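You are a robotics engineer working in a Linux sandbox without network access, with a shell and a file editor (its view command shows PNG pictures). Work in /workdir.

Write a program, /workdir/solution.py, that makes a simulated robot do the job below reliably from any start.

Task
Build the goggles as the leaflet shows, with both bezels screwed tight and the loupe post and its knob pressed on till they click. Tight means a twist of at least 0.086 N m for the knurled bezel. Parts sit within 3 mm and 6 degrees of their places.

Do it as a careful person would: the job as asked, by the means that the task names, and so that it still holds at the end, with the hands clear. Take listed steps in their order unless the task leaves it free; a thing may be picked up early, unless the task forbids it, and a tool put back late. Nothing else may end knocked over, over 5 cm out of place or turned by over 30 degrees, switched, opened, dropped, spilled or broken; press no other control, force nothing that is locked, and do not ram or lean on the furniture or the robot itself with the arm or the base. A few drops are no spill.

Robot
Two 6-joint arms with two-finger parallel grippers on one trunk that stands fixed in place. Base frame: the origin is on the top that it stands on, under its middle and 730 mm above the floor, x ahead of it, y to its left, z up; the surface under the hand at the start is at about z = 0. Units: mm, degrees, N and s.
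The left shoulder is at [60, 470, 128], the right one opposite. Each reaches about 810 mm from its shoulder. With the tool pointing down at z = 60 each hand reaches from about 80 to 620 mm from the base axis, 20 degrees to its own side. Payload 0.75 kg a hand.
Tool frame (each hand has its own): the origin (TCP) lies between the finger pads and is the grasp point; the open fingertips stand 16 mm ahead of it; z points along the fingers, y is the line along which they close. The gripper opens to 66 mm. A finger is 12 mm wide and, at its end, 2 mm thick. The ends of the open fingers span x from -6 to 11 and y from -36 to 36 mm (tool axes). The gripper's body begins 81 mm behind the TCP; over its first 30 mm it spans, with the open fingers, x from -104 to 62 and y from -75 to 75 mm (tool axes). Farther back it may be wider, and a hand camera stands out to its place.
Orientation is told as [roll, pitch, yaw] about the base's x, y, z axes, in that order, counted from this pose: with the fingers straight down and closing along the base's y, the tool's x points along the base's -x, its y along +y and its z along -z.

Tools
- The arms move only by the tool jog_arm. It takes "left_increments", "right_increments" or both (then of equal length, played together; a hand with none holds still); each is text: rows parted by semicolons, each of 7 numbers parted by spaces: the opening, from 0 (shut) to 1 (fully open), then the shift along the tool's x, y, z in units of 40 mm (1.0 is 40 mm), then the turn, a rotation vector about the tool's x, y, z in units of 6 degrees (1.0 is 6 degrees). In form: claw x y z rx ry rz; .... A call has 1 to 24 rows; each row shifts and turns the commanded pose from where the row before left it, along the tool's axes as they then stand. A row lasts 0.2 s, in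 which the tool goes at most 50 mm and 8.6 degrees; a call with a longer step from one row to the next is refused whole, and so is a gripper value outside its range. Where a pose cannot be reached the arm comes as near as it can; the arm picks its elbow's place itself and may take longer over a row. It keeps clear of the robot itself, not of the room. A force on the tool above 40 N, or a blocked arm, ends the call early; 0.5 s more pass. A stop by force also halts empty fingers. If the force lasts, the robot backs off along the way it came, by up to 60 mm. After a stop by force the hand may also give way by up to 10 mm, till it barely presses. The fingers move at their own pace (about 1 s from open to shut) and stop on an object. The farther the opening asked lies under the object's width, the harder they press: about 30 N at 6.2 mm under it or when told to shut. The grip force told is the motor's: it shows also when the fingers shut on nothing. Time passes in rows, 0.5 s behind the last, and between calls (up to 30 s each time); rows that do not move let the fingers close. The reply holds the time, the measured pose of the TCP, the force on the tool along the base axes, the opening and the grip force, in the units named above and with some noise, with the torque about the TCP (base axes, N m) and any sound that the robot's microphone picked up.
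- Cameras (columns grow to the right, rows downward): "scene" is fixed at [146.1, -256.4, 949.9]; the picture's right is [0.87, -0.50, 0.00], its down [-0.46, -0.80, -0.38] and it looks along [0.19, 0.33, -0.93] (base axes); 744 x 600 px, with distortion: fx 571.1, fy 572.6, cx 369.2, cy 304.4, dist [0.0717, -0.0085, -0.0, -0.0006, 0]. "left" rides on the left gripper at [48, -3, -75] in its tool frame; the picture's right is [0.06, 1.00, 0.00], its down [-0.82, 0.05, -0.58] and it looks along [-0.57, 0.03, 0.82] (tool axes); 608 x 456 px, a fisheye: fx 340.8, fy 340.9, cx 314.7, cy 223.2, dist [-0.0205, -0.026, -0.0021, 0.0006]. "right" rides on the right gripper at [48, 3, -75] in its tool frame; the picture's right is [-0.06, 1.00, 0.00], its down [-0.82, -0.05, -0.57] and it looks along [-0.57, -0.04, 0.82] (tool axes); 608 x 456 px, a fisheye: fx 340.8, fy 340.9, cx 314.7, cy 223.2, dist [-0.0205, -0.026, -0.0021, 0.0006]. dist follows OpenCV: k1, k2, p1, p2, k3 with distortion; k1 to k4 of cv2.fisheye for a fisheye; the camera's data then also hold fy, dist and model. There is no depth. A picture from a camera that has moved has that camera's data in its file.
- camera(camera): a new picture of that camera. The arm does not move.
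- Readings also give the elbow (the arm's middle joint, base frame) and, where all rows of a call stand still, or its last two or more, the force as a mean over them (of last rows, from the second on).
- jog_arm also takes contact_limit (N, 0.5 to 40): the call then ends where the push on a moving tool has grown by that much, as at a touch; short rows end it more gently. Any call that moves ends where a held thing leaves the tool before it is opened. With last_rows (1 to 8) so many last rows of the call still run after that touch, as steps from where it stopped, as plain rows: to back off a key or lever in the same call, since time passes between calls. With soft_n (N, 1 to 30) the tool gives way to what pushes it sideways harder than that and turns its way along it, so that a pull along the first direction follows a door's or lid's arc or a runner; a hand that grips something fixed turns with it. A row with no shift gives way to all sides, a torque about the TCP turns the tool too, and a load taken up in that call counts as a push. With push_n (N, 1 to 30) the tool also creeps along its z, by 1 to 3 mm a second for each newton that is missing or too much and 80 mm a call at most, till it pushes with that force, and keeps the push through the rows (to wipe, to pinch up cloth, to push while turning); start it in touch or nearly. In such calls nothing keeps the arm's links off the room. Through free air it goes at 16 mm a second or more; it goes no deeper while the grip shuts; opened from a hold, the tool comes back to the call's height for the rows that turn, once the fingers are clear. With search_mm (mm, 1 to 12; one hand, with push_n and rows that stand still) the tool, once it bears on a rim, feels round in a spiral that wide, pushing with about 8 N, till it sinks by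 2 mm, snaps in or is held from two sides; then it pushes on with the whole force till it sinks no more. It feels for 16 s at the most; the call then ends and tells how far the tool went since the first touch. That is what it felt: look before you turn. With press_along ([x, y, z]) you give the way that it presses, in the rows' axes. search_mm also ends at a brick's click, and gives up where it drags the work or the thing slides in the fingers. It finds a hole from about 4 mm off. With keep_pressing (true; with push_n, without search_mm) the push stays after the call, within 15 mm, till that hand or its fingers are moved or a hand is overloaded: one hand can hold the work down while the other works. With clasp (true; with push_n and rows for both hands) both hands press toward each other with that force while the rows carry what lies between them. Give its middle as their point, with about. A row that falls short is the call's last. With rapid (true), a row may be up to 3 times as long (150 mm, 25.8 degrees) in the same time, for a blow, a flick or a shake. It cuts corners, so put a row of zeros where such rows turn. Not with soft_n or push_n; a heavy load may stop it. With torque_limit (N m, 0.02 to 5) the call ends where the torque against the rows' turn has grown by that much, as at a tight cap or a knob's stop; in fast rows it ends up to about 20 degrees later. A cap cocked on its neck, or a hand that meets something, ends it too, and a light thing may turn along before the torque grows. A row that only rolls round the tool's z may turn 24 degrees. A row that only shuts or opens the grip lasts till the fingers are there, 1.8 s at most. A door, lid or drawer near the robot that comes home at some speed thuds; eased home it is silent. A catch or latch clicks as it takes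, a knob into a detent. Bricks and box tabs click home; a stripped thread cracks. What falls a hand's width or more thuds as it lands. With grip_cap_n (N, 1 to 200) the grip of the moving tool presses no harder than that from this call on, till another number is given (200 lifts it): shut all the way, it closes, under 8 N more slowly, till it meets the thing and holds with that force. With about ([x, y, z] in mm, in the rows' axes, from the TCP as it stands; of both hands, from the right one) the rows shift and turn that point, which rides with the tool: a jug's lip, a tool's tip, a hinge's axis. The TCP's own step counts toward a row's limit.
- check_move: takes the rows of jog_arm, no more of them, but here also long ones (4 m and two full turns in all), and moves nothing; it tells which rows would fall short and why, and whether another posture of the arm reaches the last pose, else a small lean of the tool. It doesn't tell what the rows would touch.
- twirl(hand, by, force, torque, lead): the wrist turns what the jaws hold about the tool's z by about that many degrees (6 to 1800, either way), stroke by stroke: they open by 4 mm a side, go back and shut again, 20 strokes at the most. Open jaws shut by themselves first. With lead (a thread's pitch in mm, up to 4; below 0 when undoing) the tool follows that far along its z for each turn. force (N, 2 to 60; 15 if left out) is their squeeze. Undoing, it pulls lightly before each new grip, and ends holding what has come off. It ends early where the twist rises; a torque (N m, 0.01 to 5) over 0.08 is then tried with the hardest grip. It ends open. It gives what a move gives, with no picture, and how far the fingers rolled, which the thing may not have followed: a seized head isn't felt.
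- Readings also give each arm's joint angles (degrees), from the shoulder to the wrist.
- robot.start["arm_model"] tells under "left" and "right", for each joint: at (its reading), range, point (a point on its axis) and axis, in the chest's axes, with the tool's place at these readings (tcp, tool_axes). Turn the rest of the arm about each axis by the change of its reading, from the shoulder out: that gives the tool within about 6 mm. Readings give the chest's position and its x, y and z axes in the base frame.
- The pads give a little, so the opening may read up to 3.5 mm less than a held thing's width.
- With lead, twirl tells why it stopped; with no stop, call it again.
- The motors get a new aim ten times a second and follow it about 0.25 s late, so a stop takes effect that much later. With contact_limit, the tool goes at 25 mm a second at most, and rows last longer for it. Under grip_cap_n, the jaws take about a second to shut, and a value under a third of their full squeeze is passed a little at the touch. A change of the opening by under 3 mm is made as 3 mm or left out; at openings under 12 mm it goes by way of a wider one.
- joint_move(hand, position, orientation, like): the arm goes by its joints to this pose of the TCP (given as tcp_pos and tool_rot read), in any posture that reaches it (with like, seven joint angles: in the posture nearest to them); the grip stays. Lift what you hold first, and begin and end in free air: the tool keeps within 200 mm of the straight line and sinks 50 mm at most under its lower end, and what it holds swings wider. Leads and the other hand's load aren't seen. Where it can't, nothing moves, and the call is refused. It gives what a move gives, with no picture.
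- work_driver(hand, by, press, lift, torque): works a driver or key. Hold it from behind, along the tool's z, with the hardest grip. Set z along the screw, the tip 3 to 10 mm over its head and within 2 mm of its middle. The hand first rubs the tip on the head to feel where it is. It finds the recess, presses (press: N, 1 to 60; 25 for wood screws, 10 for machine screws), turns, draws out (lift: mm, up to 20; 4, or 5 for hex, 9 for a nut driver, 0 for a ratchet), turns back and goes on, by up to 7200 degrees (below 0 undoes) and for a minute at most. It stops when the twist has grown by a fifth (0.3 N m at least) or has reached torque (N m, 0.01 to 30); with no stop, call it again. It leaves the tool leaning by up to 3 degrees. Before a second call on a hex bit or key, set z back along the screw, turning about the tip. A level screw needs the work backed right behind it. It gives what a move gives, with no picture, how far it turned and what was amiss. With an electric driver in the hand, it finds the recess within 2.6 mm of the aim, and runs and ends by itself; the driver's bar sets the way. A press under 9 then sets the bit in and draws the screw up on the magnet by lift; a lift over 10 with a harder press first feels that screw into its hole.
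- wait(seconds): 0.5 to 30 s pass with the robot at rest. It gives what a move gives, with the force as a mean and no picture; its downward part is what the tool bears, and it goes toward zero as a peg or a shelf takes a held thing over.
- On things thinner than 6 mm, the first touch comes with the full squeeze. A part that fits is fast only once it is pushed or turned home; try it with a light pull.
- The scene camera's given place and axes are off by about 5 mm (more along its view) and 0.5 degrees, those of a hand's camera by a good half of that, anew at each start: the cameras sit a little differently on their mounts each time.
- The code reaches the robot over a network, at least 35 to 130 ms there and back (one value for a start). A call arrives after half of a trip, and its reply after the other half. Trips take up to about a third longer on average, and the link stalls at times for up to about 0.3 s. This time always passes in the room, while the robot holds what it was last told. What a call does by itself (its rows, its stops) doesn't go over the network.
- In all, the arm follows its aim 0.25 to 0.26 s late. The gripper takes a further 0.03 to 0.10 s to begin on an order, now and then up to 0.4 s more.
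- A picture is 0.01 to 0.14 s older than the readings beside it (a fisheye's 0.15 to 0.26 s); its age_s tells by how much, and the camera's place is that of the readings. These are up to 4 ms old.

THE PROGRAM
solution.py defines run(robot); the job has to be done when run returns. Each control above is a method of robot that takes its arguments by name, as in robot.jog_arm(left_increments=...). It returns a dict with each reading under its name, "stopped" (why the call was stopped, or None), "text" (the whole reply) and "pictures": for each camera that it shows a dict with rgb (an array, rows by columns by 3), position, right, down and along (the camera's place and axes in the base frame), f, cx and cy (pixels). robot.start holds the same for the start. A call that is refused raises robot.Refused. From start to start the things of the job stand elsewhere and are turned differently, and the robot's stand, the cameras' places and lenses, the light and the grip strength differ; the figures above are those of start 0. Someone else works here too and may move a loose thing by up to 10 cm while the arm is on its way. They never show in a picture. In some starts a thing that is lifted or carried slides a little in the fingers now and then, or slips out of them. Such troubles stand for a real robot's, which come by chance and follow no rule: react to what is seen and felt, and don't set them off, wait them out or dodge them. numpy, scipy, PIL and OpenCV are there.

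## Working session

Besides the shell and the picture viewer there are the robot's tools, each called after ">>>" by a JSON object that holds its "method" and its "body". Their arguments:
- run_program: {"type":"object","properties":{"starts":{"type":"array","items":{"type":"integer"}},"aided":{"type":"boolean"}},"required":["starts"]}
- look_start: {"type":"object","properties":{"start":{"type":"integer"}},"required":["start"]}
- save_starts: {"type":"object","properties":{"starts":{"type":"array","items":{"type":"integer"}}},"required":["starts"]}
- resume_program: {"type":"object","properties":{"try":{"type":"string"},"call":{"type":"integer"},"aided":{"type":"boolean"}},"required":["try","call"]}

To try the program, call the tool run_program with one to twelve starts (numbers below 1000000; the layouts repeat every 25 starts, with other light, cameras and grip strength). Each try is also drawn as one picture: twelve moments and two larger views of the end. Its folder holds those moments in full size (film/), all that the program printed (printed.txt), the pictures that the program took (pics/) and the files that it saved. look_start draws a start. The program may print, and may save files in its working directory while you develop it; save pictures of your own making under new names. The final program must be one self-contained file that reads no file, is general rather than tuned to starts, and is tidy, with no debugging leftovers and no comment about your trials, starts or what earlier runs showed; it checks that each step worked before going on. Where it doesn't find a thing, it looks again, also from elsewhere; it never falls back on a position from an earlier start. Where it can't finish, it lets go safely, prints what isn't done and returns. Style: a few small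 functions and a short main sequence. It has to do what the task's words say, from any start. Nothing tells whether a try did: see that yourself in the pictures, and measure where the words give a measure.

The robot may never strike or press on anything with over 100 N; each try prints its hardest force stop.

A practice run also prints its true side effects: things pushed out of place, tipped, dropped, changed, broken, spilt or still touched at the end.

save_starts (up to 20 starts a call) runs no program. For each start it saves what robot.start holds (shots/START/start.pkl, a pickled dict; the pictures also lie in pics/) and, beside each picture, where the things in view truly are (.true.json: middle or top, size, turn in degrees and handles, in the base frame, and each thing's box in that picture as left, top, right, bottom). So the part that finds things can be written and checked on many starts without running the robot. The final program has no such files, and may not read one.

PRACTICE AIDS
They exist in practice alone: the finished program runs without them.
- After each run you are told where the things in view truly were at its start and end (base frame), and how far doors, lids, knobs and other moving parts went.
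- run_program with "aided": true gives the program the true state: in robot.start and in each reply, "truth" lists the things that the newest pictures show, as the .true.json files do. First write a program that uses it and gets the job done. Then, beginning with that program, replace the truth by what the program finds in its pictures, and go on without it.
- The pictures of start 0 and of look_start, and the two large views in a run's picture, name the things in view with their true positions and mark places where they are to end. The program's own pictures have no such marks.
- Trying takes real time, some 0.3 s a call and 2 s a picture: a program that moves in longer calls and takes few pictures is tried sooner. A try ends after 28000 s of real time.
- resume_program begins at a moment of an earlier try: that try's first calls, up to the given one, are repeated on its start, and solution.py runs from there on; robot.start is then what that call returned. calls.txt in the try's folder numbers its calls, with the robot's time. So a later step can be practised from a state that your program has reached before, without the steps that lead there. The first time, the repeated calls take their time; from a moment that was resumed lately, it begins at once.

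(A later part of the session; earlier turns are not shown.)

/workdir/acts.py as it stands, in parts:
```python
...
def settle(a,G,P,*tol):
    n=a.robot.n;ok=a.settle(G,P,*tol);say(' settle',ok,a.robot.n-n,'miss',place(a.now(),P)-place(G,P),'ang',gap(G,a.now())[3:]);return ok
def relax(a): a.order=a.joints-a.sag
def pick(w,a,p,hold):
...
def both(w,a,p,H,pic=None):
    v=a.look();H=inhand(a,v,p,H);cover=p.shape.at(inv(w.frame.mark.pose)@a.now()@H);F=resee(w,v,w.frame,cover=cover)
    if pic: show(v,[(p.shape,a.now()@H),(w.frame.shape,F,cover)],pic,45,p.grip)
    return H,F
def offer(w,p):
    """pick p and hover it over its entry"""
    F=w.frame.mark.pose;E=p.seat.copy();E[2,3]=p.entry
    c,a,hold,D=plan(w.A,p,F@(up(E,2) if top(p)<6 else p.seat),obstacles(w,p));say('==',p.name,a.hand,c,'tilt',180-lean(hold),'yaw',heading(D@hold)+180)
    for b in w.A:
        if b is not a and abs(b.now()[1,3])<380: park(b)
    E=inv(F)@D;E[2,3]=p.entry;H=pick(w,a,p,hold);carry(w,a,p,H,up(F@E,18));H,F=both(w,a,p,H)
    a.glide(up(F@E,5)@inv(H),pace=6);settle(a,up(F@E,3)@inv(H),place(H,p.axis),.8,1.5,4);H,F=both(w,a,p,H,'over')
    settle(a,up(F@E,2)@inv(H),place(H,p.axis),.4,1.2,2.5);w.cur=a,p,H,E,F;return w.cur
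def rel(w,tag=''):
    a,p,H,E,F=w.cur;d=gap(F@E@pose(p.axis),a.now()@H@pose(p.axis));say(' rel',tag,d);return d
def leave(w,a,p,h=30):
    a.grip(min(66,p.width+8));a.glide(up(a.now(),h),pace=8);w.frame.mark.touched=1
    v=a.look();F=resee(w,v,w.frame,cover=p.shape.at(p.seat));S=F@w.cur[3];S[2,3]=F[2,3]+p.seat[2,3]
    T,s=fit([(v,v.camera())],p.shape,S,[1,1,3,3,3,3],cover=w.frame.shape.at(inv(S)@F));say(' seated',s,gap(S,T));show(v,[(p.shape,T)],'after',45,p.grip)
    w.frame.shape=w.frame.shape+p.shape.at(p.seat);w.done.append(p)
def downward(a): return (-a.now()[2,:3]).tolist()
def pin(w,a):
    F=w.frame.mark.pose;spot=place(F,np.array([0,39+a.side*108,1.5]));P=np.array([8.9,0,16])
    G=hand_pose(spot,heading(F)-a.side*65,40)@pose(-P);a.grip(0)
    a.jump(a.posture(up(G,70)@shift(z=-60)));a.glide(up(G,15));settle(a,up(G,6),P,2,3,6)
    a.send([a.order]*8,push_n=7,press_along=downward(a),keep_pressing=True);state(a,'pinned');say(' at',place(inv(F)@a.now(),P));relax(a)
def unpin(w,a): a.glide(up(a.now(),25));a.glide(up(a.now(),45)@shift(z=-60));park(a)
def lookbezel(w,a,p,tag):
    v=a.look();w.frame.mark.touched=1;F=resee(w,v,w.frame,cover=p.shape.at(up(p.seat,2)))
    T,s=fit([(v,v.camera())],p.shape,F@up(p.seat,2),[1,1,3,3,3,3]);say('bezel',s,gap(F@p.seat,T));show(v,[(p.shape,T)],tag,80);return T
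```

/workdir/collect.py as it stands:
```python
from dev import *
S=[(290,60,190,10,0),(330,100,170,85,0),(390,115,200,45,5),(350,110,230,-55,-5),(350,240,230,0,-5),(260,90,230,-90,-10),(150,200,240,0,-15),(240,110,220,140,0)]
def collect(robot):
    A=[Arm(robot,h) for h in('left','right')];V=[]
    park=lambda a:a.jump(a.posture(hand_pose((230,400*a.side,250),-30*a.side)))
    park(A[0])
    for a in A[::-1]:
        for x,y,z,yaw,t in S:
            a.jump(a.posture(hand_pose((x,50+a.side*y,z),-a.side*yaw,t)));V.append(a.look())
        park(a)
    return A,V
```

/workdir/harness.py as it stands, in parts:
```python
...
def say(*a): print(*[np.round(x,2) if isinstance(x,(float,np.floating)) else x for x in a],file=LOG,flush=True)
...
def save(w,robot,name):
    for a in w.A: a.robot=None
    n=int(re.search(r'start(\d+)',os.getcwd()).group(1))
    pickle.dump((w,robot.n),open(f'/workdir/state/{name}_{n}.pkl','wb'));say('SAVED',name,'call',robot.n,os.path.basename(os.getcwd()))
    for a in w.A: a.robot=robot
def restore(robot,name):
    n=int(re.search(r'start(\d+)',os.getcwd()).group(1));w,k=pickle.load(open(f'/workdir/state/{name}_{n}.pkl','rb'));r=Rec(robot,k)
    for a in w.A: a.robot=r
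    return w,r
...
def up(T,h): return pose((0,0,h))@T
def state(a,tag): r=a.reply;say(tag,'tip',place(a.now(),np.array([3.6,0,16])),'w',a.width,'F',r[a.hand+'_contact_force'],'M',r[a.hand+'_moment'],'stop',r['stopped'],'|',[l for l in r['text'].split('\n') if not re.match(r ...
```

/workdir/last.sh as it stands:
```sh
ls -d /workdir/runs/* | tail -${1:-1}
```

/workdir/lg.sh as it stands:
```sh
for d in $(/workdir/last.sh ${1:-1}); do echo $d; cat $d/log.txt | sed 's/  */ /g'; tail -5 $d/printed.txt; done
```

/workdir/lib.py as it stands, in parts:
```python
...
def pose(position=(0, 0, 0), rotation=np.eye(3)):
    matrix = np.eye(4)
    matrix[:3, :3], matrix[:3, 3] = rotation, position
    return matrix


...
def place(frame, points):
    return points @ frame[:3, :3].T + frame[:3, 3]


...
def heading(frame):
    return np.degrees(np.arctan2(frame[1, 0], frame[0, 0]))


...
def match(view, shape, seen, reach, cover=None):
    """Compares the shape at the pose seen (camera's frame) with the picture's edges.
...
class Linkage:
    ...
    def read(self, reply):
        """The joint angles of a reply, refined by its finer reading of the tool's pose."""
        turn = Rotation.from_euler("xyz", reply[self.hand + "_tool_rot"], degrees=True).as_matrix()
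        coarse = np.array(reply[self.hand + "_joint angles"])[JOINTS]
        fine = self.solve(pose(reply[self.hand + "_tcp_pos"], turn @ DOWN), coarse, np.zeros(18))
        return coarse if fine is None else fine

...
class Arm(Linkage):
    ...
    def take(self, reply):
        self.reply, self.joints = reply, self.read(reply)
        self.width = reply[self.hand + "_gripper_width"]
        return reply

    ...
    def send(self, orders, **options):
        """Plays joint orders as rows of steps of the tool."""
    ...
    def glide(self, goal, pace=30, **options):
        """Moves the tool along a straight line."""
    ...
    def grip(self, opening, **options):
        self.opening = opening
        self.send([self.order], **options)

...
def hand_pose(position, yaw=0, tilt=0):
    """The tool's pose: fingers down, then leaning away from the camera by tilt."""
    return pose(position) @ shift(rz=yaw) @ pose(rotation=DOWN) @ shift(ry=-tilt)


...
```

```bash
cd /workdir; ./lg.sh | cut -c1-400
```

```text
/workdir/runs/022_start2
push tip [322.78 91.99 45.51] w 57.9 F [1.3, -1.2, 2.1] M [0.16, 0.06, -0.02] stop None | ["left joints allow a turn about the tool's z of: [180.0, -170.0]"]
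 rel [ 0.28 -0.65 -4.18 -0.16 0.34 -0.43]
 see frame score 0.61 moved [-0.2 -0.57 0.53 -0.19 0.87 -0.12] at [325.04 11.55 9.52]
bezel 0.76 [-0.04 -0.65 3.61 0.02 -0.23 0. ]
 settle True 3 miss [ 1.7 -0.52 5.03] ang [ 2.54 -1.57 -0.68]
pinned tip [329.06 -51.38 16.93] w 0.0 F [-0.9, -3.2, 6.4] M [-0.08, 0.09, 0.08] stop None | ["right joints allow a turn about the tool's z of: [270.0, -110.0]"]
 at [ 2.61 -66.55 4.19]
 see frame score 0.61 moved [-0.05 0.14 0.65 -0.2 0.8 -0.07] at [325.32 11.61 9.45]
bezel 0.75 [-0.02 -0.51 3.67 0.13 -0.51 0. ]
 settle True 4 miss [ 0.3 0.61 -0.8 ] ang [-0.73 0.85 -0.11]
 settle True 6 miss [-0.18 0.23 -0.62] ang [ 0.08 0.04 -0.12]
SAVED twirl call 269 022_start2
[52.58 26.48 84.83 4.11 71.38 39.77]
twirl tip [324.65 89.06 31.08] w 65.9 F [3.3, -4.0, 0.8] M [0.09, 0.02, 0.0] stop None | ['fingers rolled: 684.0', 'strokes: 5']
[ 53.26 26.03 88.17 3.29 67.34 -155.95]
R tip [329.57 -49.7 16.97] w 0.0 F [0.8, 0.4, 7.5] M [0.03, -0.05, 0.01] stop None | ['fingers rolled: 684.0', 'strokes: 5']
 see frame score 0.63 moved [-1.01 -0.08 -0.56 0.27 0.35 0.36] at [324.28 11.74 8.73]
bezel 0.64 [-0.4 0.02 0.82 0.11 -0.4 -0.01]
twirl tip [323.99 89.62 34.96] w 65.9 F [0.5, 0.9, -0.2] M [-0.01, 0.0, -0.02] stop the twist at the wrist rose to the torque asked for | ['fingers rolled: 61.0', 'strokes: 3', 'stopped: the twist at the wrist rose to the torque asked for']
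[ 53.39 26.23 87.01 3.3 67.84 -53.17]
R tip [329.24 -49.97 16.92] w 0.0 F [-0.8, -1.6, 7.5] M [0.03, -0.02, -0.02] stop the twist at the wrist rose to the torque asked for | ['fingers rolled: 61.0', 'strokes: 3', 'stopped: the twist at the wrist rose to the torque asked for']
 see frame score 0.64 moved [ 0.07 -0.38 0.16 0.34 -0.12 0.08] at [324.4 11.31 9.07]
bezel 0.67 [-0.09 -0.36 0.42 -0.41 -0.28 -0. ]
twirl tip [324.7 89.33 34.9 ] w 65.9 F [0.1, 0.6, -0.6] M [-0.03, 0.01, 0.0] stop the twist at the wrist rose to the torque asked for | ['fingers rolled: 0.0', 'strokes: 2', 'stopped: the twist at the wrist rose to the torque asked for']
[ 53.24 26.26 86.97 3.54 67.72 -54.12]
R tip [329.27 -49.88 16.93] w 0.0 F [-1.4, -2.3, 8.2] M [0.03, 0.01, -0.03] stop the twist at the wrist rose to the torque asked for | ['fingers rolled: 0.0', 'strokes: 2', 'stopped: the twist at the wrist rose to the torque asked for']
 see frame score 0.65 moved [ 0.2 0.01 0.16 0.21 0.18 -0.35] at [324.63 11.31 9.18]
bezel 0.64 [-0.1 -0.34 0.41 -0.26 -0.27 0. ]
twirl tip [325.37 89.32 34.87] w 65.9 F [0.2, -0.7, -0.3] M [0.01, 0.03, 0.03] stop the twist at the wrist rose to the torque asked for | ['fingers rolled: 0.0', 'strokes: 2', 'stopped: the twist at the wrist rose to the torque asked for']
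[ 53.17 26.3 86.9 3.6 67.72 -57.22]
R tip [329.24 -49.87 16.93] w 0.0 F [-0.7, -1.7, 7.5] M [0.02, 0.04, -0.06] stop the twist at the wrist rose to the torque asked for | ['fingers rolled: 0.0', 'strokes: 2', 'stopped: the twist at the wrist rose to the torque asked for']
 see frame score 0.65 moved [ 0.33 0.2 0.05 0.35 0.01 -0.37] at [324.97 11.48 9.12]
bezel 0.66 [-0.16 -0.33 0.35 -0.4 0.15 -0. ]
```

```bash
cd /workdir; tail -12 runs/022_start2/calls.txt | head -7; cat > solution.py <<'E'
import sys; sys.path.insert(0,'/workdir')
from acts import *
def run(robot):
    w,r=restore(robot,'twirl');a=w.L
    rep=r.jog_arm(left_increments='0 0 0 0 0 0 0');say(rep['left_gripper_width'],rep['left_grasp_force'],rep['left_joint angles'][-1],rep['left_moment'])
    for k in range(24):
        rep=r.jog_arm(left_increments='0 0 0 0 0 0 %f;0 0 0 0 0 0 0;0 0 0 0 0 0 0;0 0 0 0 0 0 0'%(.1 if k<12 else .25))
        say(k,rep['left_joint angles'][-1],rep['left_moment'][2],[l for l in rep['text'].split('\n') if not re.match(r'(left|right)[_ ]|chest|clock',l)])
E
```

```text
270 309.1 s twirl
271 309.8 s jog_arm
272 309.9 s camera
273 339.8 s twirl
274 340.5 s jog_arm
275 340.6 s camera
276 351.9 s twirl
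```

>>> {"method": "resume_program", "body": {"try": "022_start2", "call": 275}}

```text
start 2: the program ran to its end; ended at 375 s after 25 calls; force stops 0; side effects: gg frame is still touched; gg bezel l is still touched; picture: runs/023_start2/film.png
truly, at the start (base frame, mm): goggle frame middle [325.0, 50.0, 27.0], turned -90.0 degrees; green lens middle [350.0, -165.0, 21.0], turned -90.0 degrees; orange lens middle [415.0, 220.0, 21.0], turned -90.0 degrees; copper cog fret middle [415.0, -110.0, 21.0], turned -90.0 degrees; silver cross fret middle [350.0, 265.0, 21.0], turned -90.0 degrees; large loupe middle [455.0, 37.0, 15.0], turned -4.0 degrees; small loupe middle [479.0, -111.0, 15.0], turned -110.0 degrees; knurled bezel middle [275.0, 225.0, 15.0], turned -90.0 degrees; knurled bezel middle [241.0, -208.0, 15.0], turned -128.0 degrees; loupe post middle [440.0, -35.0, 40.0], turned -90.0 degrees; copper knob middle [485.0, -177.0, 17.0], turned -17.0 degrees; beige project board middle [370.0, 50.0, 10.0], turned -90.0 degrees; goggles leaflet middle [640.0, 50.0, 133.0], turned -90.0 degrees
truly, at the end (base frame, mm): goggle frame middle [328.0, 50.0, 27.0], turned -92.0 degrees; green lens middle [329.0, 89.0, 41.0], turned -77.0 degrees; orange lens middle [326.0, 11.0, 41.0], turned -120.0 degrees; copper cog fret middle [329.0, 89.0, 44.0], turned -99.0 degrees; silver cross fret middle [327.0, 11.0, 44.0], turned -92.0 degrees; large loupe middle [455.0, 37.0, 15.0], turned -4.0 degrees; small loupe middle [479.0, -111.0, 15.0], turned -110.0 degrees; knurled bezel middle [329.0, 89.0, 43.0], turned -119.0 degrees; knurled bezel middle [241.0, -208.0, 15.0], turned -128.0 degrees; loupe post middle [440.0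, -35.0, 40.0], turned -90.0 degrees; copper knob middle [485.0, -177.0, 17.0], turned -17.0 degrees; beige project board middle [370.0, 50.0, 10.0], turned -90.0 degrees; goggles leaflet middle [640.0, 50.0, 133.0], turned -90.0 degrees
```

```bash
cd /workdir; ./lg.sh | cut -c1-200
```

```text
/workdir/runs/023_start2
57.3 33.1 -53.3 [-0.1, -0.06, 0.02]
0 -53.3 0.07 []
1 -53.3 0.12 []
2 -53.3 0.19 []
3 -53.4 0.27 []
4 -53.6 0.36 []
5 -53.8 0.38 []
6 -54.4 0.43 []
7 -54.6 0.52 []
8 -54.8 0.51 []
9 -55.0 0.59 []
10 -55.3 0.63 []
11 -55.8 0.73 []
12 -56.9 0.73 []
13 -58.7 0.72 []
14 -59.9 0.74 []
15 -61.7 0.72 []
16 -63.4 0.64 []
17 -65.1 0.62 []
18 -67.2 0.56 []
19 -68.8 0.53 []
20 -70.9 0.42 []
21 -72.5 0.38 []
22 -75.8 0.11 []
23 -76.6 0.18 []
```

```bash
cd /workdir
cat >> acts.py <<'E'
def neutral(a): a.send([a.joints-a.sag])
def screw(w,p,a,b):
    pin(w,b);T=lookbezel(w,a,p,'pinned');P=np.array([.5,0,16])
    for k in range(5):
        G=hand_pose(place(T,np.array([0,0,4.5])),heading(a.now())+180)@pose(-P)
        if k==0: a.glide(up(G,14));settle(a,up(G,12),P,1,2,4);a.glide(up(G,2),pace=5)
        settle(a,G,P,1,1.5,2);neutral(a);state(a,'neutral')
        a.take(a.robot.twirl(hand=a.hand,by=360,force=15,torque=.2,lead=1));a.opening=66;state(a,'twirl');say(a.joints);relax(a);stop=a.reply['stopped']
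        T=lookbezel(w,a,p,'tw')
        if stop: break
    a.glide(up(a.now(),40),pace=10);unpin(w,b);w.frame.shape=w.frame.shape+p.shape.at(p.seat);w.done.append(p)
E
cat > solution.py <<'E'
import sys; sys.path.insert(0,'/workdir')
from acts import *
def run(robot):
    w,r=restore(robot,'bezel1')
    for k in (4,5):
        a,p,H,E,F=w.cur if k==4 else offer(w,w.parts[5])
        a.send([a.order]*12,push_n=2);state(a,'push');rel(w);relax(a)
        a.grip(66);a.glide(up(a.now(),25),pace=8);T=lookbezel(w,a,p,'set')
        screw(w,p,a,w.R if a is w.L else w.L)
    save(w,r,'screwed');offer(w,w.parts[6]);rel(w);save(w,r,'post')
E
```

```text
(no output)
```

>>> {"method": "resume_program", "body": {"try": "020_start2", "call": 243}}

```text
start 2: the program ran to its end; ended at 442 s after 157 calls; force stops 0; side effects: gg post is still touched; picture: runs/024_start2/film.png
truly, at the start (base frame, mm): goggle frame middle [325.0, 50.0, 27.0], turned -90.0 degrees; green lens middle [350.0, -165.0, 21.0], turned -90.0 degrees; orange lens middle [415.0, 220.0, 21.0], turned -90.0 degrees; copper cog fret middle [415.0, -110.0, 21.0], turned -90.0 degrees; silver cross fret middle [350.0, 265.0, 21.0], turned -90.0 degrees; large loupe middle [455.0, 37.0, 15.0], turned -4.0 degrees; small loupe middle [479.0, -111.0, 15.0], turned -110.0 degrees; knurled bezel middle [275.0, 225.0, 15.0], turned -90.0 degrees; knurled bezel middle [241.0, -208.0, 15.0], turned -128.0 degrees; loupe post middle [440.0, -35.0, 40.0], turned -90.0 degrees; copper knob middle [485.0, -177.0, 17.0], turned -17.0 degrees; beige project board middle [370.0, 50.0, 10.0], turned -90.0 degrees; goggles leaflet middle [640.0, 50.0, 133.0], turned -90.0 degrees
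truly, at the end (base frame, mm): goggle frame middle [324.0, 51.0, 27.0], turned -89.0 degrees; green lens middle [324.0, 90.0, 41.0], turned -74.0 degrees; orange lens middle [325.0, 12.0, 41.0], turned -117.0 degrees; copper cog fret middle [323.0, 90.0, 44.0], turned -97.0 degrees; silver cross fret middle [325.0, 12.0, 44.0], turned -89.0 degrees; large loupe middle [456.0, 37.0, 15.0], turned -3.0 degrees; small loupe middle [480.0, -111.0, 15.0], turned -110.0 degrees; knurled bezel middle [323.0, 90.0, 44.0], turned -69.0 degrees; knurled bezel middle [240.0, -206.0, 15.0], turned -130.0 degrees; loupe post middle [347.0, -23.0, 67.0], turned -21.0 degrees; copper knob middle [485.0, -177.0, 17.0], turned -17.0 degrees; beige project board middle [370.0, 50.0, 10.0], turned -90.0 degrees; goggles leaflet middle [640.0, 50.0, 133.0], turned -90.0 degrees
```

```bash
cd /workdir; sed -i "s/re.match(r'(left|right)_|chest|clock',l)/re.match(r'(left|right)(_| joints)|chest|clock|stopped',l)/" harness.py; ./lg.sh | sed 's/\["[a-z]* joints allow[^"]*"\]//; s/the twist at the wrist rose to the torque asked for/TW/g' | grep -v inhand | cut -c1-200
```

```text
/workdir/runs/024_start2
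push tip [322.44 92.35 42.98] w 57.9 F [1.0, -1.3, 8.6] M [0.29, -0.11, -0.01] stop None | 
 rel [-0.06 -0.29 -6.73 -0.01 0.47 -0.44]
 see frame score 0.6 moved [-0.39 0.3 0.35 -0.33 1.27 -0.04] at [324.87 12.42 9.38]
bezel 0.75 [-0.1 -0.65 3.72 0.38 -0.48 0.01]
 settle True 4 miss [ 0.85 -0.28 3.6 ] ang [ 3.31 -2.06 -1.27]
pinned tip [328.07 -50.77 16.74] w 0.0 F [-1.6, -4.4, 8.9] M [-0.03, 0.1, 0.11] stop None | 
 at [ 1.67 -66.9 4.02]
 see frame score 0.61 moved [-0.51 0.06 0.73 -0.22 1.19 -0.14] at [324.7 12.51 9.45]
bezel 0.73 [-0.17 -0.7 3.62 -0.16 -0.37 0. ]
 settle True 3 miss [-0.27 -0.08 -1.78] ang [-0.26 1.18 -0.02]
 settle True 0 miss [-0.44 0.61 -0.33] ang [-0.05 0.21 0.18]
neutral tip [321.98 92.35 42.95] w 65.9 F [0.3, -0.2, 1.8] M [0.18, 0.05, -0.02] stop None | 
twirl tip [320.35 91.2 50.79] w 0.0 F [0.0, 0.2, -0.2] M [-0.13, -0.07, 0.02] stop the grip shut on nothing | ['fingers rolled: 340.0', 'strokes: 3', 'stopped: the grip shut on nothing']
[52.76 26.02 84.11 4.09 73.05 25.29]
 see frame score 0.62 moved [-0.4 0.09 -0.85 0.66 -0.09 0.76] at [324.36 12.61 8.64]
bezel 0.67 [ 0.22 -0.18 2.31 -0.7 -0.5 0. ]
== right bezel right 0.0 tilt 0.0 yaw 60.67
 see right bezel score 0.73 moved [ 0.09 0.72 0.19 0.51 -0.24 0. ] at [ 240.88 -207.1 9.17]
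 settle True 1 miss [ 0.54 -0.03 -0.26] ang [-0.06 -0.42 -0.18]
 see right bezel score 0.7 moved [-0.23 0.5 0.02 0.28 -0.21 -0. ] at [ 240.64 -207.09 9.12]
 settle True 0 miss [-0.32 0.46 1.5 ] ang [ 0.04 -0.17 -0.03]
 shut 57.4 33.1
 lifted tip [ 239.56 -205.63 42.35] w 0.0 F [-0.1, 1.0, 1.5] M [-0.13, 0.04, 0.01] stop stopped in row 5 (right hand): the held thing left the tool; the commanded pose is now the measured one | ["righ
 see frame score 0.72 moved [-0.62 -0.23 0.67 0.38 0.22 0.37] at [323.86 12.25 9.01]
 settle True 11 miss [0.53 0.18 1.57] ang [-0.06 0.76 -0.17]
 see frame score 0.68 moved [-0.19 -0.08 -0.14 -0.15 0.18 0.22] at [323.95 12.36 8.92]
 settle True 0 miss [0.07 0.35 1. ] ang [ 0.04 0.61 -0.17]
push tip [323.84 13.93 46.29] w 0.0 F [1.0, 0.1, 8.9] M [-0.14, 0.03, 0.01] stop None | 
 rel [ 0.12 2.78 -7.83 0.07 -0.1 0.09]
 see frame score 0.56 moved [-0.23 0.09 0.8 0.44 0.21 -0.03] at [323.88 12.53 9.98]
bezel 0.3 [ 0.48 0.83 0.26 -2.62 -3.19 -0. ]
 settle True 1 miss [-1.67 -0.04 5.86] ang [-3.38 0.85 2.03]
pinned tip [325.87 152.48 16.98] w 0.0 F [-0.9, 0.2, 6.8] M [-0.1, -0.06, 0.0] stop None | 
 at [ 2.37 143.74 4.08]
 see frame score 0.57 moved [ 0.19 -0.17 1.27 0.53 0.48 0. ] at [324.18 12.41 10.06]
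bezel 0.33 [ 0.35 1.09 -0.24 -1.49 -5.57 0. ]
 settle True 6 miss [0.53 0.76 3.28] ang [ 0.07 -0.06 0.13]
 settle True 4 miss [ 0.13 0.01 -0.74] ang [-0.05 0.14 -0.05]
neutral tip [321.41 10.74 37.28] w 65.8 F [0.0, 0.2, 1.8] M [-0.12, 0.03, 0.03] stop None | 
twirl tip [323.9 10.7 35.08] w 65.8 F [1.7, 4.1, 0.3] M [-0.1, 0.11, -0.02] stop TW | ['fingers rolled: 17.0', 'strokes: 2', 'stopped: TW']
[60.49 45.41 53.47 1.54 81.42 21.82]
 see frame score 0.52 moved [-0.31 -0.27 0.69 1. 0.4 0.28] at [323.88 12.06 9.7 ]
bezel 0.31 [-0.49 -0.44 2.74 -3.05 1.82 0.01]
SAVED screwed call 337 024_start2
== loupe post right 1.47 tilt 7.0 yaw 105.87
 see loupe post score 0.59 moved [-0.03 -0.24 0.74 -0.25 -0.41 -0. ] at [440.18 -35.14 9.25]
 settle True 0 miss [-0.97 -0.05 0.18] ang [-0.13 0.42 -0.35]
 see loupe post score 0.56 moved [-0.06 -0.24 1.16 0.32 -0.56 -0. ] at [440.23 -35.22 9.47]
 settle True 19 miss [-0.45 -0.5 0.64] ang [ 0.4 0.72 -0.05]
 shut 12.5 32.8
 lifted tip [439.45 -35.36 44.76] w 12.6 F [0.9, 2.5, -2.8] M [0.1, -0.08, 0.01] stop None | 
 see frame score 0.58 moved [ 0.06 1.41 0.33 0.48 0.17 -0.16] at [324.21 12.51 10.1 ]
 settle True 4 miss [ 0.43 -0.02 -0.87] ang [-0.19 0.13 -0.01]
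 see frame score 0.55 moved [-0.3 1.73 -0.2 0.16 0.11 0.1 ] at [323.77 14.4 9.22]
 settle True 19 miss [0.08 0.19 0.28] ang [ 0.17 -0.51 -0.1 ]
 rel [ 0.21 0.03 2.28 0.24 -0.48 0.08]
SAVED post call 400 024_start2
```

View /workdir/pics/m.png

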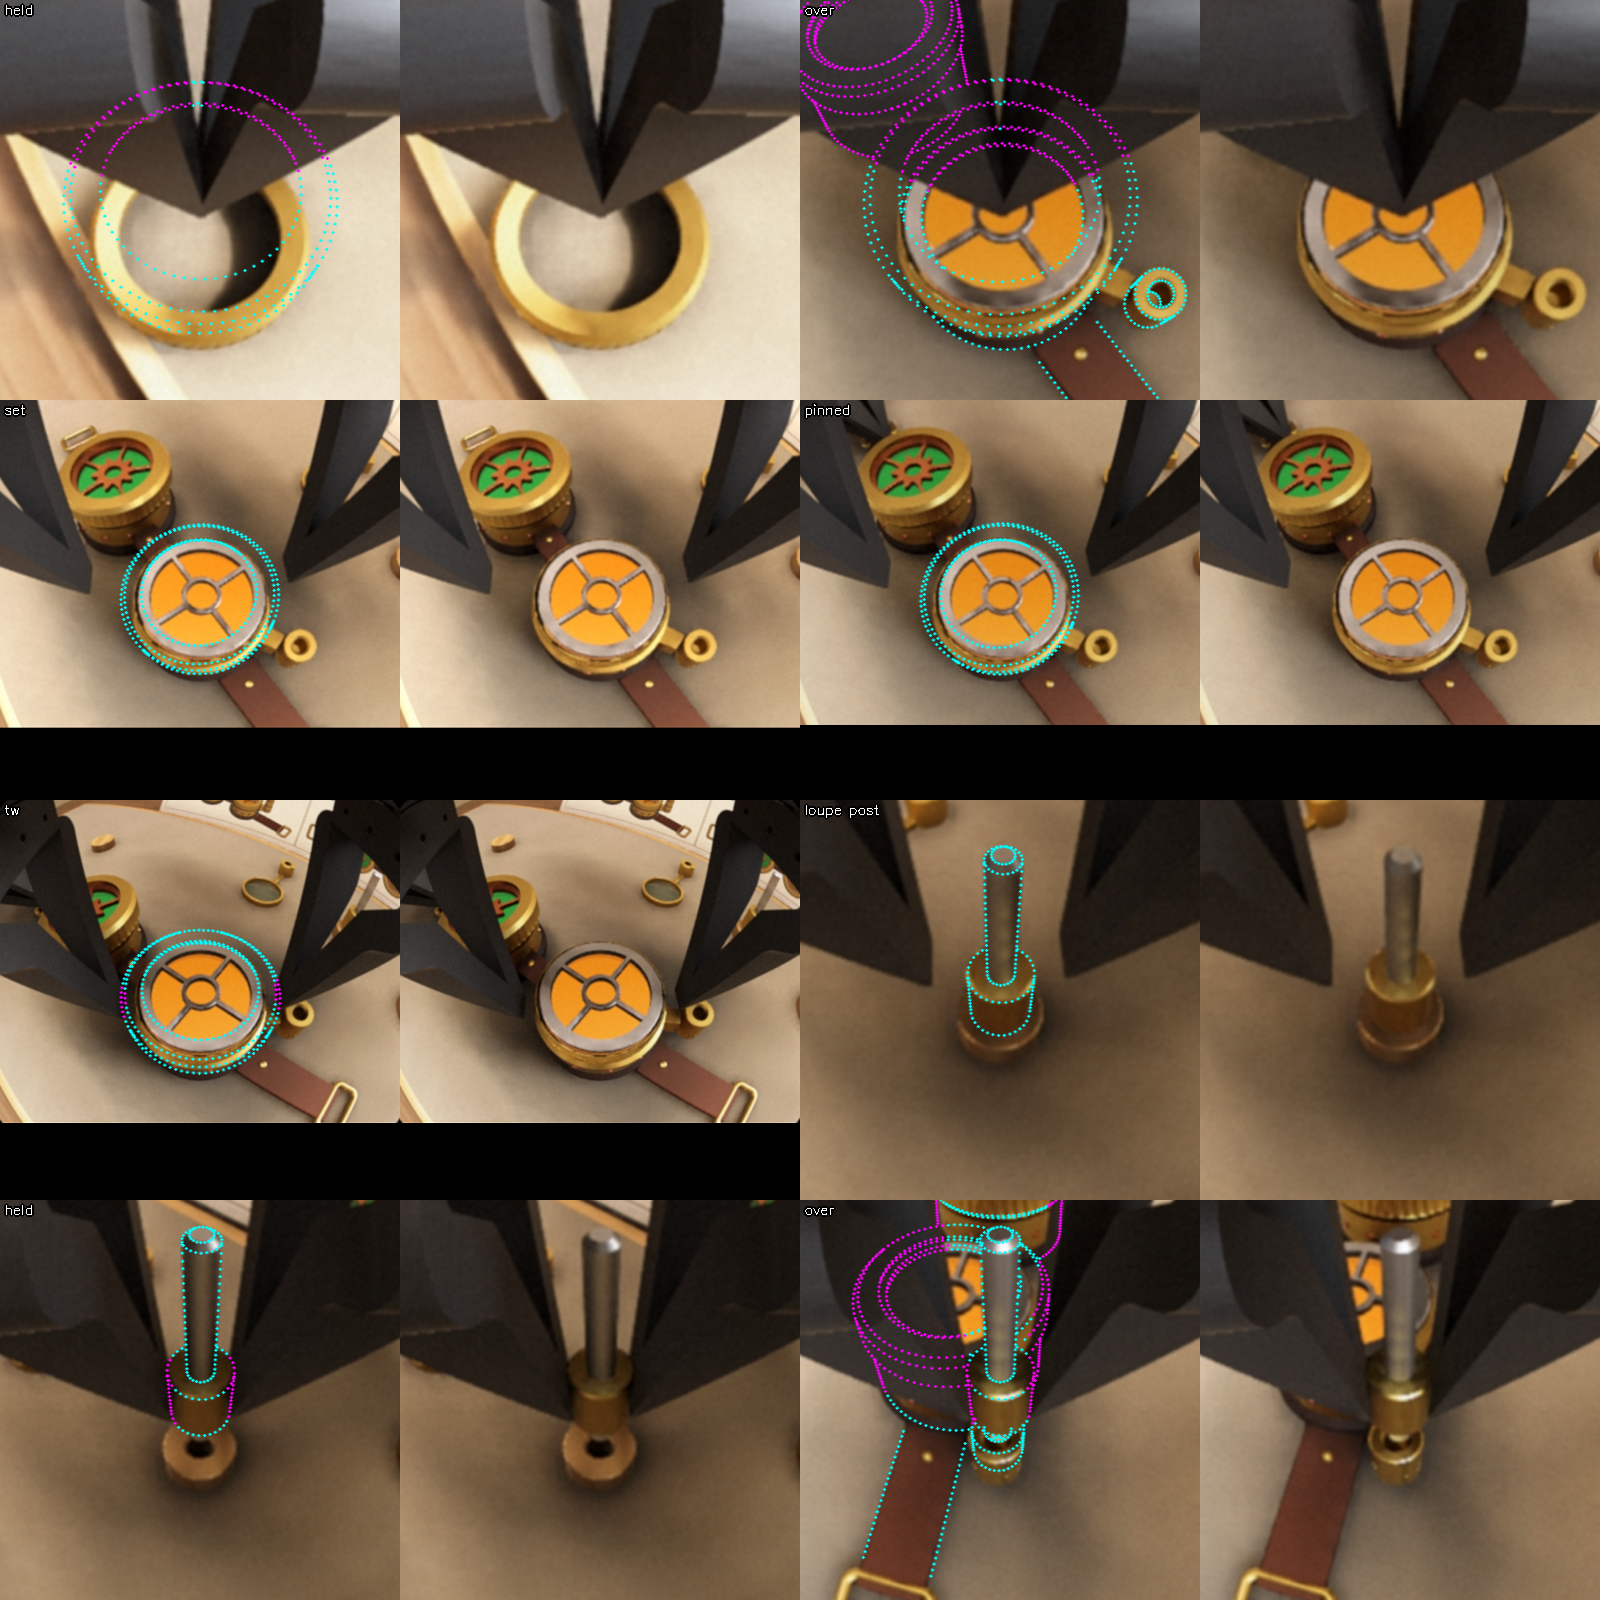

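```bash
cd /workdir
python - <<'E'
s=open('acts.py').read()
s=s[:s.index('def neutral')]+'''def roll(a,by,step,**o):
    n=int(abs(by)/step)+1;first=a.order
    return a.send([first]+[first+np.r_[0,0,0,0,0,by*(k+1)/n] for k in range(n)],**o)
def screw(w,p,a,b):
    pin(w,b);T=lookbezel(w,a,p,'pinned');P=np.array([.5,0,16]);F=w.frame.mark.pose;yaw=heading(F)+(30 if a.side>0 else 178)
    G=hand_pose(place(T,np.array([0,0,-1.])),yaw)@pose(-P);a.glide(up(G,35));a.glide(up(G,18));settle(a,up(G,17),P,1,2,4);a.glide(up(G,2),pace=5);total=0
    for k in range(12):
        settle(a,G,P,1,3,3);j=a.joints[5];a.opening=0;roll(a,-a.side*120,12,torque_limit=.15,grip_cap_n=15);state(a,'stroke');stop=a.reply['stopped'];total+=abs(a.joints[5]-j);say(total,a.reply[a.hand+'_grasp_force'])
        if stop: a.order[5]=a.joints[5]
        a.opening=66;roll(a,j-a.joints[5],24,grip_cap_n=200)
        if stop: break
    T=lookbezel(w,a,p,'tw');a.opening=0;j=a.joints[5];roll(a,-a.side*2.5,.5);state(a,'check');say(a.joints[5]-j);a.grip(66)
    a.glide(up(a.now(),40),pace=10);unpin(w,b);w.frame.shape=w.frame.shape+p.shape.at(p.seat);w.done.append(p)
'''
s=s.replace("H=pick(w,a,p,hold);carry","H=pick(w,a,p,hold)\n    while a.width<5: p.mark.touched=1;H=pick(w,a,p,hold)\n    carry").replace("p.seat,27","p.seat,27.4")
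open('acts.py','w').write(s)
E
grep -n "carry" acts.py | head
```

```text
38:def carry(w,a,p,H,D):
55:    carry(w,a,p,H,up(F@E,18));H,F=both(w,a,p,H)
```

>>> {"method": "resume_program", "body": {"try": "020_start2", "call": 243}}

```text
start 2: the program ran to its end; ended at 455 s after 184 calls; force stops 0; side effects: gg post is still touched; picture: runs/025_start2/film.png
truly, at the start (base frame, mm): goggle frame middle [325.0, 50.0, 27.0], turned -90.0 degrees; green lens middle [350.0, -165.0, 21.0], turned -90.0 degrees; orange lens middle [415.0, 220.0, 21.0], turned -90.0 degrees; copper cog fret middle [415.0, -110.0, 21.0], turned -90.0 degrees; silver cross fret middle [350.0, 265.0, 21.0], turned -90.0 degrees; large loupe middle [455.0, 37.0, 15.0], turned -4.0 degrees; small loupe middle [479.0, -111.0, 15.0], turned -110.0 degrees; knurled bezel middle [275.0, 225.0, 15.0], turned -90.0 degrees; knurled bezel middle [241.0, -208.0, 15.0], turned -128.0 degrees; loupe post middle [440.0, -35.0, 40.0], turned -90.0 degrees; copper knob middle [485.0, -177.0, 17.0], turned -17.0 degrees; beige project board middle [370.0, 50.0, 10.0], turned -90.0 degrees; goggles leaflet middle [640.0, 50.0, 133.0], turned -90.0 degrees
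truly, at the end (base frame, mm): goggle frame middle [323.0, 51.0, 27.0], turned -92.0 degrees; green lens middle [325.0, 90.0, 41.0], turned -77.0 degrees; orange lens middle [322.0, 12.0, 41.0], turned -120.0 degrees; copper cog fret middle [325.0, 90.0, 44.0], turned -101.0 degrees; silver cross fret middle [322.0, 12.0, 44.0], turned -92.0 degrees; large loupe middle [455.0, 37.0, 15.0], turned -4.0 degrees; small loupe middle [480.0, -111.0, 15.0], turned -110.0 degrees; knurled bezel middle [325.0, 90.0, 43.0], turned -106.0 degrees; knurled bezel middle [322.0, 12.0, 43.0], turned -149.0 degrees; loupe post middle [342.0, -26.0, 69.0], turned -33.0 degrees; copper knob middle [485.0, -177.0, 17.0], turned -17.0 degrees; beige project board middle [370.0, 50.0, 10.0], turned -90.0 degrees; goggles leaflet middle [640.0, 50.0, 133.0], turned -90.0 degrees
```

```bash
cd /workdir; ./lg.sh | grep -v inhand | cut -c1-150
```

```text
/workdir/runs/025_start2
push tip [322.34 92.35 42.98] w 57.9 F [0.6, -0.8, 8.4] M [0.29, -0.12, -0.01] stop None | []
 rel [-0.17 -0.29 -6.73 -0.01 0.47 -0.44]
 see frame score 0.6 moved [-0.53 0.42 0.55 -0.23 1.21 -0.03] at [324.78 12.51 9.46]
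bezel 0.75 [-0.02 -0.62 3.76 0.28 -0.34 0.01]
 settle True 4 miss [ 1.8 -0.4 4. ] ang [ 4.22 -2.74 -1.24]
pinned tip [326.97 -53.02 17.83] w 0.0 F [0.4, -1.0, 2.2] M [-0.03, 0.05, 0.06] stop None | ["right hand out of reach, approached as far as the arm ca
 at [ 0.69 -69.24 5.09]
 see frame score 0.61 moved [-0.49 -0.12 0.79 -0.12 0.99 -0.22] at [324.65 12.46 9.59]
bezel 0.74 [-0.02 -0.7 3.58 0.12 -0.35 0. ]
 settle True 6 miss [ 0.37 -0.1 0.02] ang [-1.4 0.11 -0.3 ]
 settle True 1 miss [-0.3 0.45 0.56] ang [ 0.03 -0.02 -0.29]
stroke tip [324.44 93.09 38.19] w 57.4 F [-1.5, 0.5, 1.0] M [-0.13, 0.1, 0.04] stop None | []
119.77 15.8
 settle True 0 miss [-0.01 0.74 -1.63] ang [ 0.08 -0.03 0.43]
stroke tip [323.98 93.58 37.08] w 57.4 F [1.5, -2.2, -0.2] M [0.14, 0.08, 0.02] stop None | []
239.23 15.3
 settle True 0 miss [-0.75 0.02 -2.15] ang [0.12 0.05 1.23]
stroke tip [324.01 94.09 36.48] w 58.4 F [-0.7, 1.4, 0.4] M [-0.09, -0.1, 0.04] stop None | []
358.38 12.8
 settle True 2 miss [-0.37 -0.05 -1.98] ang [0.07 0.13 1.63]
stroke tip [325.77 93.76 37. ] w 58.2 F [-1.7, 2.4, 0.3] M [-0.05, -0.09, 0.02] stop None | []
477.89 12.2
 settle True 0 miss [ 0.22 0.07 -1.79] ang [0.09 0.2 2.52]
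stroke tip [327.31 94.91 36.91] w 57.4 F [-2.1, 3.1, 0.0] M [-0.17, 0.0, 0.07] stop None | []
596.8 12.3
 settle True 0 miss [ 0.42 0.18 -1.88] ang [0.08 0.16 3.92]
stroke tip [330.5 98.13 36.88] w 57.4 F [-2.4, 4.1, -0.2] M [-0.07, -0.22, -0.02] stop None | []
715.71 16.1
 settle True 1 miss [ 0.43 0.63 -0.99] ang [-0.05 0.12 4.41]
stroke tip [326.4 93.8 38.57] w 57.4 F [-1.3, 1.8, -0.6] M [-0.16, 0.01, -0.21] stop stopped in row 12 (left hand): the torque grew by the amount aske
833.07 15.7
 see frame score 0.59 moved [ 1.43 0.68 0.06 -0.24 -0.12 -0.18] at [326.11 13.12 9.12]
bezel 0.64 [ 0.15 -0.24 1.03 0.35 0.06 -0.01]
check tip [322.71 88.8 38.54] w 57.8 F [-1.9, 0.6, 3.3] M [0.2, 0.05, 0.22] stop None | []
-0.56
== right bezel right 0.0 tilt 0.0 yaw 59.69
 see right bezel score 0.7 moved [-0.14 0.21 0.25 0.53 -0.21 -0. ] at [ 240.73 -207.46 9.16]
 settle True 3 miss [ 0.22 -0.23 -0.5 ] ang [-0.15 -0.35 0.13]
 see right bezel score 0.71 moved [ 0.23 0.41 0.2 0.27 -0.24 -0. ] at [ 241.01 -207.22 9.2 ]
 settle True 2 miss [0.55 0.36 0.83] ang [ 0.14 -0.16 0.17]
 shut 57.6 32.7
 lifted tip [ 241.33 -206.46 41.49] w 57.6 F [0.4, -0.1, -3.7] M [0.1, -0.04, -0.04] stop None | []
 see frame score 0.64 moved [-0.96 -0.87 0.34 0.18 0.35 -0.3 ] at [325.4 12.33 9.34]
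 settle True 6 miss [ 0.39 -0.68 0.52] ang [-0.14 0.24 -0.05]
 see frame score 0.61 moved [-0.58 -0.24 0.47 0.23 0.39 0.01] at [325.32 12.45 9.47]
 settle True 16 miss [0.26 0.3 1.63] ang [-0.15 0.1 -0.01]
push tip [326.66 14. 46.02] w 57.4 F [-0.7, -1.8, -0.7] M [0.1, -0.13, 0.03] stop None | []
 rel [ 1.02 1.38 -4.43 0.63 -0.09 0.39]
 see frame score 0.65 moved [-0.12 -0.17 0.44 0.15 -0. -0.4 ] at [325.38 12.42 9.49]
bezel 0.67 [ 0.13 0.21 3.43 0.43 -0.76 -0. ]
 settle True 1 miss [-1.14 -0.04 5.56] ang [-2.54 0.92 1.81]
pinned tip [331.78 152.17 16.7 ] w 0.0 F [0.1, -0.9, 6.5] M [-0.09, -0.01, -0.04] stop None | []
 at [ 2.51 143.61 4.02]
 see frame score 0.65 moved [-0.2 -0.37 0.26 0.19 -0.08 -0.13] at [325.16 12.07 9.37]
bezel 0.64 [ 0.19 0.26 3.4 0.75 -0.64 -0. ]
 settle True 2 miss [-0.24 -0.58 1.22] ang [ 0.15 -0.04 0.18]
 settle True 2 miss [ 0.09 -0.55 -2.99] ang [-0.53 -0.38 0.19]
stroke tip [323.01 8.23 33.12] w 58.2 F [-2.3, -3.9, 0.5] M [0.18, 0.13, 0.03] stop None | []
119.83 16.5
 settle True 2 miss [ 0.38 0.32 -0.25] ang [-0.63 -0.07 0.61]
stroke tip [323.85 9.45 36.65] w 57.9 F [4.6, 5.6, 3.5] M [-0.06, 0.13, 0.06] stop None | []
239.04 15.5
 settle True 4 miss [0.12 0.51 0.23] ang [-0.61 -0.27 0.91]
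stroke tip [323.9 8.69 39.64] w 57.4 F [-0.5, -1.7, 1.6] M [0.07, 0.35, 0.04] stop None | []
358.86 12.9
 settle True 4 miss [-0.28 0.4 0.83] ang [-0.6 -0.27 1.11]
stroke tip [321.33 10.66 38.94] w 58.2 F [2.5, 4.3, 4.9] M [-0.17, 0.09, 0.04] stop None | []
478.78 16.6
 settle True 3 miss [-0.61 0.35 -0.07] ang [-0.79 -0.38 1.21]
stroke tip [320.24 7.58 34.59] w 57.9 F [-4.6, -9.0, 0.5] M [0.17, 0.11, -0.01] stop None | []
598.52 15.7
 settle True 0 miss [-0.82 -0.39 -2.26] ang [-0.96 -0.38 2.1 ]
stroke tip [321.26 8.29 35.95] w 57.4 F [3.2, 5.5, 4.0] M [-0.02, 0.25, 0.01] stop None | []
717.56 12.4
 settle True 1 miss [-0.38 -0.05 0.54] ang [-0.75 -0.27 2.71]
stroke tip [334.79 5.46 38.99] w 56.3 F [2.3, 2.3, 0.3] M [-0.25, 0.08, -0.16] stop stopped in row 5 (right hand): the torque grew by the amount asked
738.97 12.9
 see frame score 0.59 moved [-1.29 -0.03 -0.02 0.3 0.17 -0.4 ] at [323.77 12.2 9.08]
bezel 0.67 [-0.18 -0.36 0.82 -0.16 -0.65 0.01]
check tip [330.07 10.64 39.34] w 57.4 F [0.6, 1.8, 1.5] M [0.1, -0.06, 0.21] stop None | []
0.83
SAVED screwed call 397 025_start2
== loupe post right 1.37 tilt 7.0 yaw 103.53
 see loupe post score 0.57 moved [-0.12 -0.36 1.11 0.09 -0.29 -0. ] at [440.18 -35.2 9.25]
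 settle True 7 miss [0.27 0.54 1.87] ang [-0.12 -0.13 -0.01]
 see loupe post score 0.6 moved [-0.32 -0.54 1.55 0.32 -0.81 -0. ] at [439.98 -35.43 9.56]
 settle True 2 miss [-0.35 0.01 -1.36] ang [-0.08 0.39 -0.08]
 shut 12.5 32.9
 lifted tip [437.95 -36.95 43. ] w 12.5 F [1.5, 2.5, -2.8] M [0.12, -0.1, 0.0] stop None | []
 see frame score 0.55 moved [-2.62 -0.09 0.62 -0.29 0.66 -0.49] at [321.4 12.28 9.39]
 settle True 0 miss [0.06 0.12 0.62] ang [-0.3 -0.05 0.46]
 see frame score 0.61 moved [ 0.17 0.22 0.13 0.21 -0.29 -0.33] at [321.49 12.48 9.21]
 settle True 0 miss [0.11 0.06 1.69] ang [-0.59 0.03 0.31]
 rel [ 0.13 -0.06 3.69 0.42 0.45 -0.26]
SAVED post call 427 025_start2
```

```bash
cd /workdir; grep -m1 "^pinned" runs/025_start2/log.txt; grep -m1 "torque grew" runs/025_start2/log.txt; cat > solution.py <<'E'
import sys; sys.path.insert(0,'/workdir')
from acts import *
def run(robot):
    w,r=restore(robot,'post');a,p,H,E,F=w.cur
    for n in (3,3,8,14,20):
        a.send([a.order]*8,push_n=n,press_along=downward(a));state(a,'push %d'%n);rel(w);say([k for k in a.reply if not re.match('left|right|chest',k)]) if n==20 else 0
        H,F=both(w,a,p,H,'push %d'%n);w.cur=a,p,H,E,F;rel(w)
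        if 'click' in a.reply['text']: break
    relax(a);leave(w,a,p,50);save(w,r,'posted')
E
```

```text
pinned tip [326.97 -53.02  17.83] w 0.0 F [0.4, -1.0, 2.2] M [-0.03, 0.05, 0.06] stop None | ["right hand out of reach, approached as far as the arm can: row 3 (row 3: the arm can't take that pose from this posture; short by 0.0 mm and 0.0 degrees)"]
stroke tip [326.4   93.8   38.57] w 57.4 F [-1.3, 1.8, -0.6] M [-0.16, 0.01, -0.21] stop stopped in row 12 (left hand): the torque grew by the amount asked; the commanded pose is now the measured one | []
```

>>> {"method": "resume_program", "body": {"try": "025_start2", "call": 427}}

```text
start 2: the program ran to its end; ended at 475 s after 19 calls; force stops 0; side effects: none; picture: runs/026_start2/film.png
truly, at the start (base frame, mm): goggle frame middle [325.0, 50.0, 27.0], turned -90.0 degrees; green lens middle [350.0, -165.0, 21.0], turned -90.0 degrees; orange lens middle [415.0, 220.0, 21.0], turned -90.0 degrees; copper cog fret middle [415.0, -110.0, 21.0], turned -90.0 degrees; silver cross fret middle [350.0, 265.0, 21.0], turned -90.0 degrees; large loupe middle [455.0, 37.0, 15.0], turned -4.0 degrees; small loupe middle [479.0, -111.0, 15.0], turned -110.0 degrees; knurled bezel middle [275.0, 225.0, 15.0], turned -90.0 degrees; knurled bezel middle [241.0, -208.0, 15.0], turned -128.0 degrees; loupe post middle [440.0, -35.0, 40.0], turned -90.0 degrees; copper knob middle [485.0, -177.0, 17.0], turned -17.0 degrees; beige project board middle [370.0, 50.0, 10.0], turned -90.0 degrees; goggles leaflet middle [640.0, 50.0, 133.0], turned -90.0 degrees
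truly, at the end (base frame, mm): goggle frame middle [323.0, 51.0, 27.0], turned -92.0 degrees; green lens middle [325.0, 90.0, 41.0], turned -77.0 degrees; orange lens middle [322.0, 12.0, 41.0], turned -120.0 degrees; copper cog fret middle [325.0, 90.0, 44.0], turned -101.0 degrees; silver cross fret middle [322.0, 12.0, 44.0], turned -91.0 degrees; large loupe middle [456.0, 37.0, 15.0], turned -3.0 degrees; small loupe middle [480.0, -111.0, 15.0], turned -110.0 degrees; knurled bezel middle [325.0, 90.0, 43.0], turned -105.0 degrees; knurled bezel middle [322.0, 12.0, 43.0], turned -149.0 degrees; loupe post middle [343.0, -26.0, 54.0], turned -33.0 degrees; copper knob middle [485.0, -177.0, 17.0], turned -17.0 degrees; beige project board middle [370.0, 50.0, 10.0], turned -90.0 degrees; goggles leaflet middle [640.0, 50.0, 133.0], turned -90.0 degrees
```

```bash
cd /workdir; ./lg.sh | cut -c1-250
```

```text
/workdir/runs/026_start2
push 3 tip [342.38 -26.43 38.63] w 12.5 F [-0.3, 0.3, 7.1] M [-0.17, 0.05, 0.04] stop None | []
 rel [ 0.24 -0.47 -9.92 0.36 0.38 -0.5 ]
 inhand 0.62 [-0.38 -0.12 -0.08 -0.19 0.48 -0. ] [ 3.87 0.11 14.27]
 see frame score 0.63 moved [ 0.32 -0.06 0.25 0.12 0.03 0.02] at [321.78 12.31 9.33]
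 rel [ -0.26 -0.16 -10.1 0.07 0.74 -0.62]
push 3 tip [342.27 -26.32 38.73] w 12.5 F [-1.1, -2.4, 2.6] M [0.09, -0.1, -0.01] stop None | []
 rel [ -0.23 -0.02 -10. 0.07 0.74 -0.62]
 inhand 0.63 [ 0.1 -0.14 0.11 -0.07 -0.2 -0. ] [ 3.91 -0.01 14.15]
 see frame score 0.63 moved [ 0.14 0.02 0.19 0.03 -0.03 0.01] at [321.69 12.45 9.33]
 rel [-0.21 -0.32 -9.9 0. 0.54 -0.64]
push 8 tip [342.37 -26.32 38.52] w 12.5 F [-1.3, -2.4, 7.4] M [-0.03, -0.03, 0.03] stop None | []
 rel [ -0.15 -0.4 -10.1 0. 0.54 -0.64]
 inhand 0.61 [-0.12 0.13 0.11 0.18 0.06 -0. ] [ 3.92 0.12 14.04]
 see frame score 0.62 moved [ 0.16 -0.01 0.03 0.07 -0.06 -0.04] at [321.75 12.37 9.26]
 rel [-0.22 -0.18 -9.95 0.2 0.59 -0.62]
push 14 tip [342.29 -25.72 37.41] w 12.5 F [-0.6, -3.1, 14.3] M [-0.26, 0.13, 0.01] stop None | []
 rel [ 0.3 0.19 -11.06 0.19 0.31 -0.63]
 inhand 0.5 [ 1.26 0.78 -1.13 0.4 -0.96 -0. ] [ 2.84 -0.12 15.28]
 see frame score 0.63 moved [ 0.14 0.19 -0.05 0.06 -0.06 0.01] at [321.78 12.55 9.22]
 rel [ 1.49 1. -12.26 0.67 -0.71 -0.65]
push 20 tip [342.31 -25.06 35.69] w 12.5 F [-3.6, -7.6, 19.7] M [-0.39, 0.17, -0.02] stop None | ['heard: snap']
 rel [ 2.06 1.25 -13.87 0.66 -1.14 -0.66]
['stopped', 'text', 'clock', 'heard', 'pictures']
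 inhand 0.52 [ 0.01 0.1 0.85 1.06 -0.75 0. ] [ 3.03 -0.1 14.42]
 see frame score 0.62 moved [ 0.4 -0.08 0.59 -0.11 -0.26 0.02] at [321.9 12.96 9.4 ]
 rel [ 1.68 1.29 -13.25 1.75 -1.92 -0.72]
 see frame score 0.61 moved [ 0.4 0.28 0.19 0.07 -0.1 0.07] at [322.09 12.92 9.28]
 seated 0.61 [-0.13 -0.24 0.81 1.18 -1.47 -0. ]
SAVED posted call 446 026_start2
```

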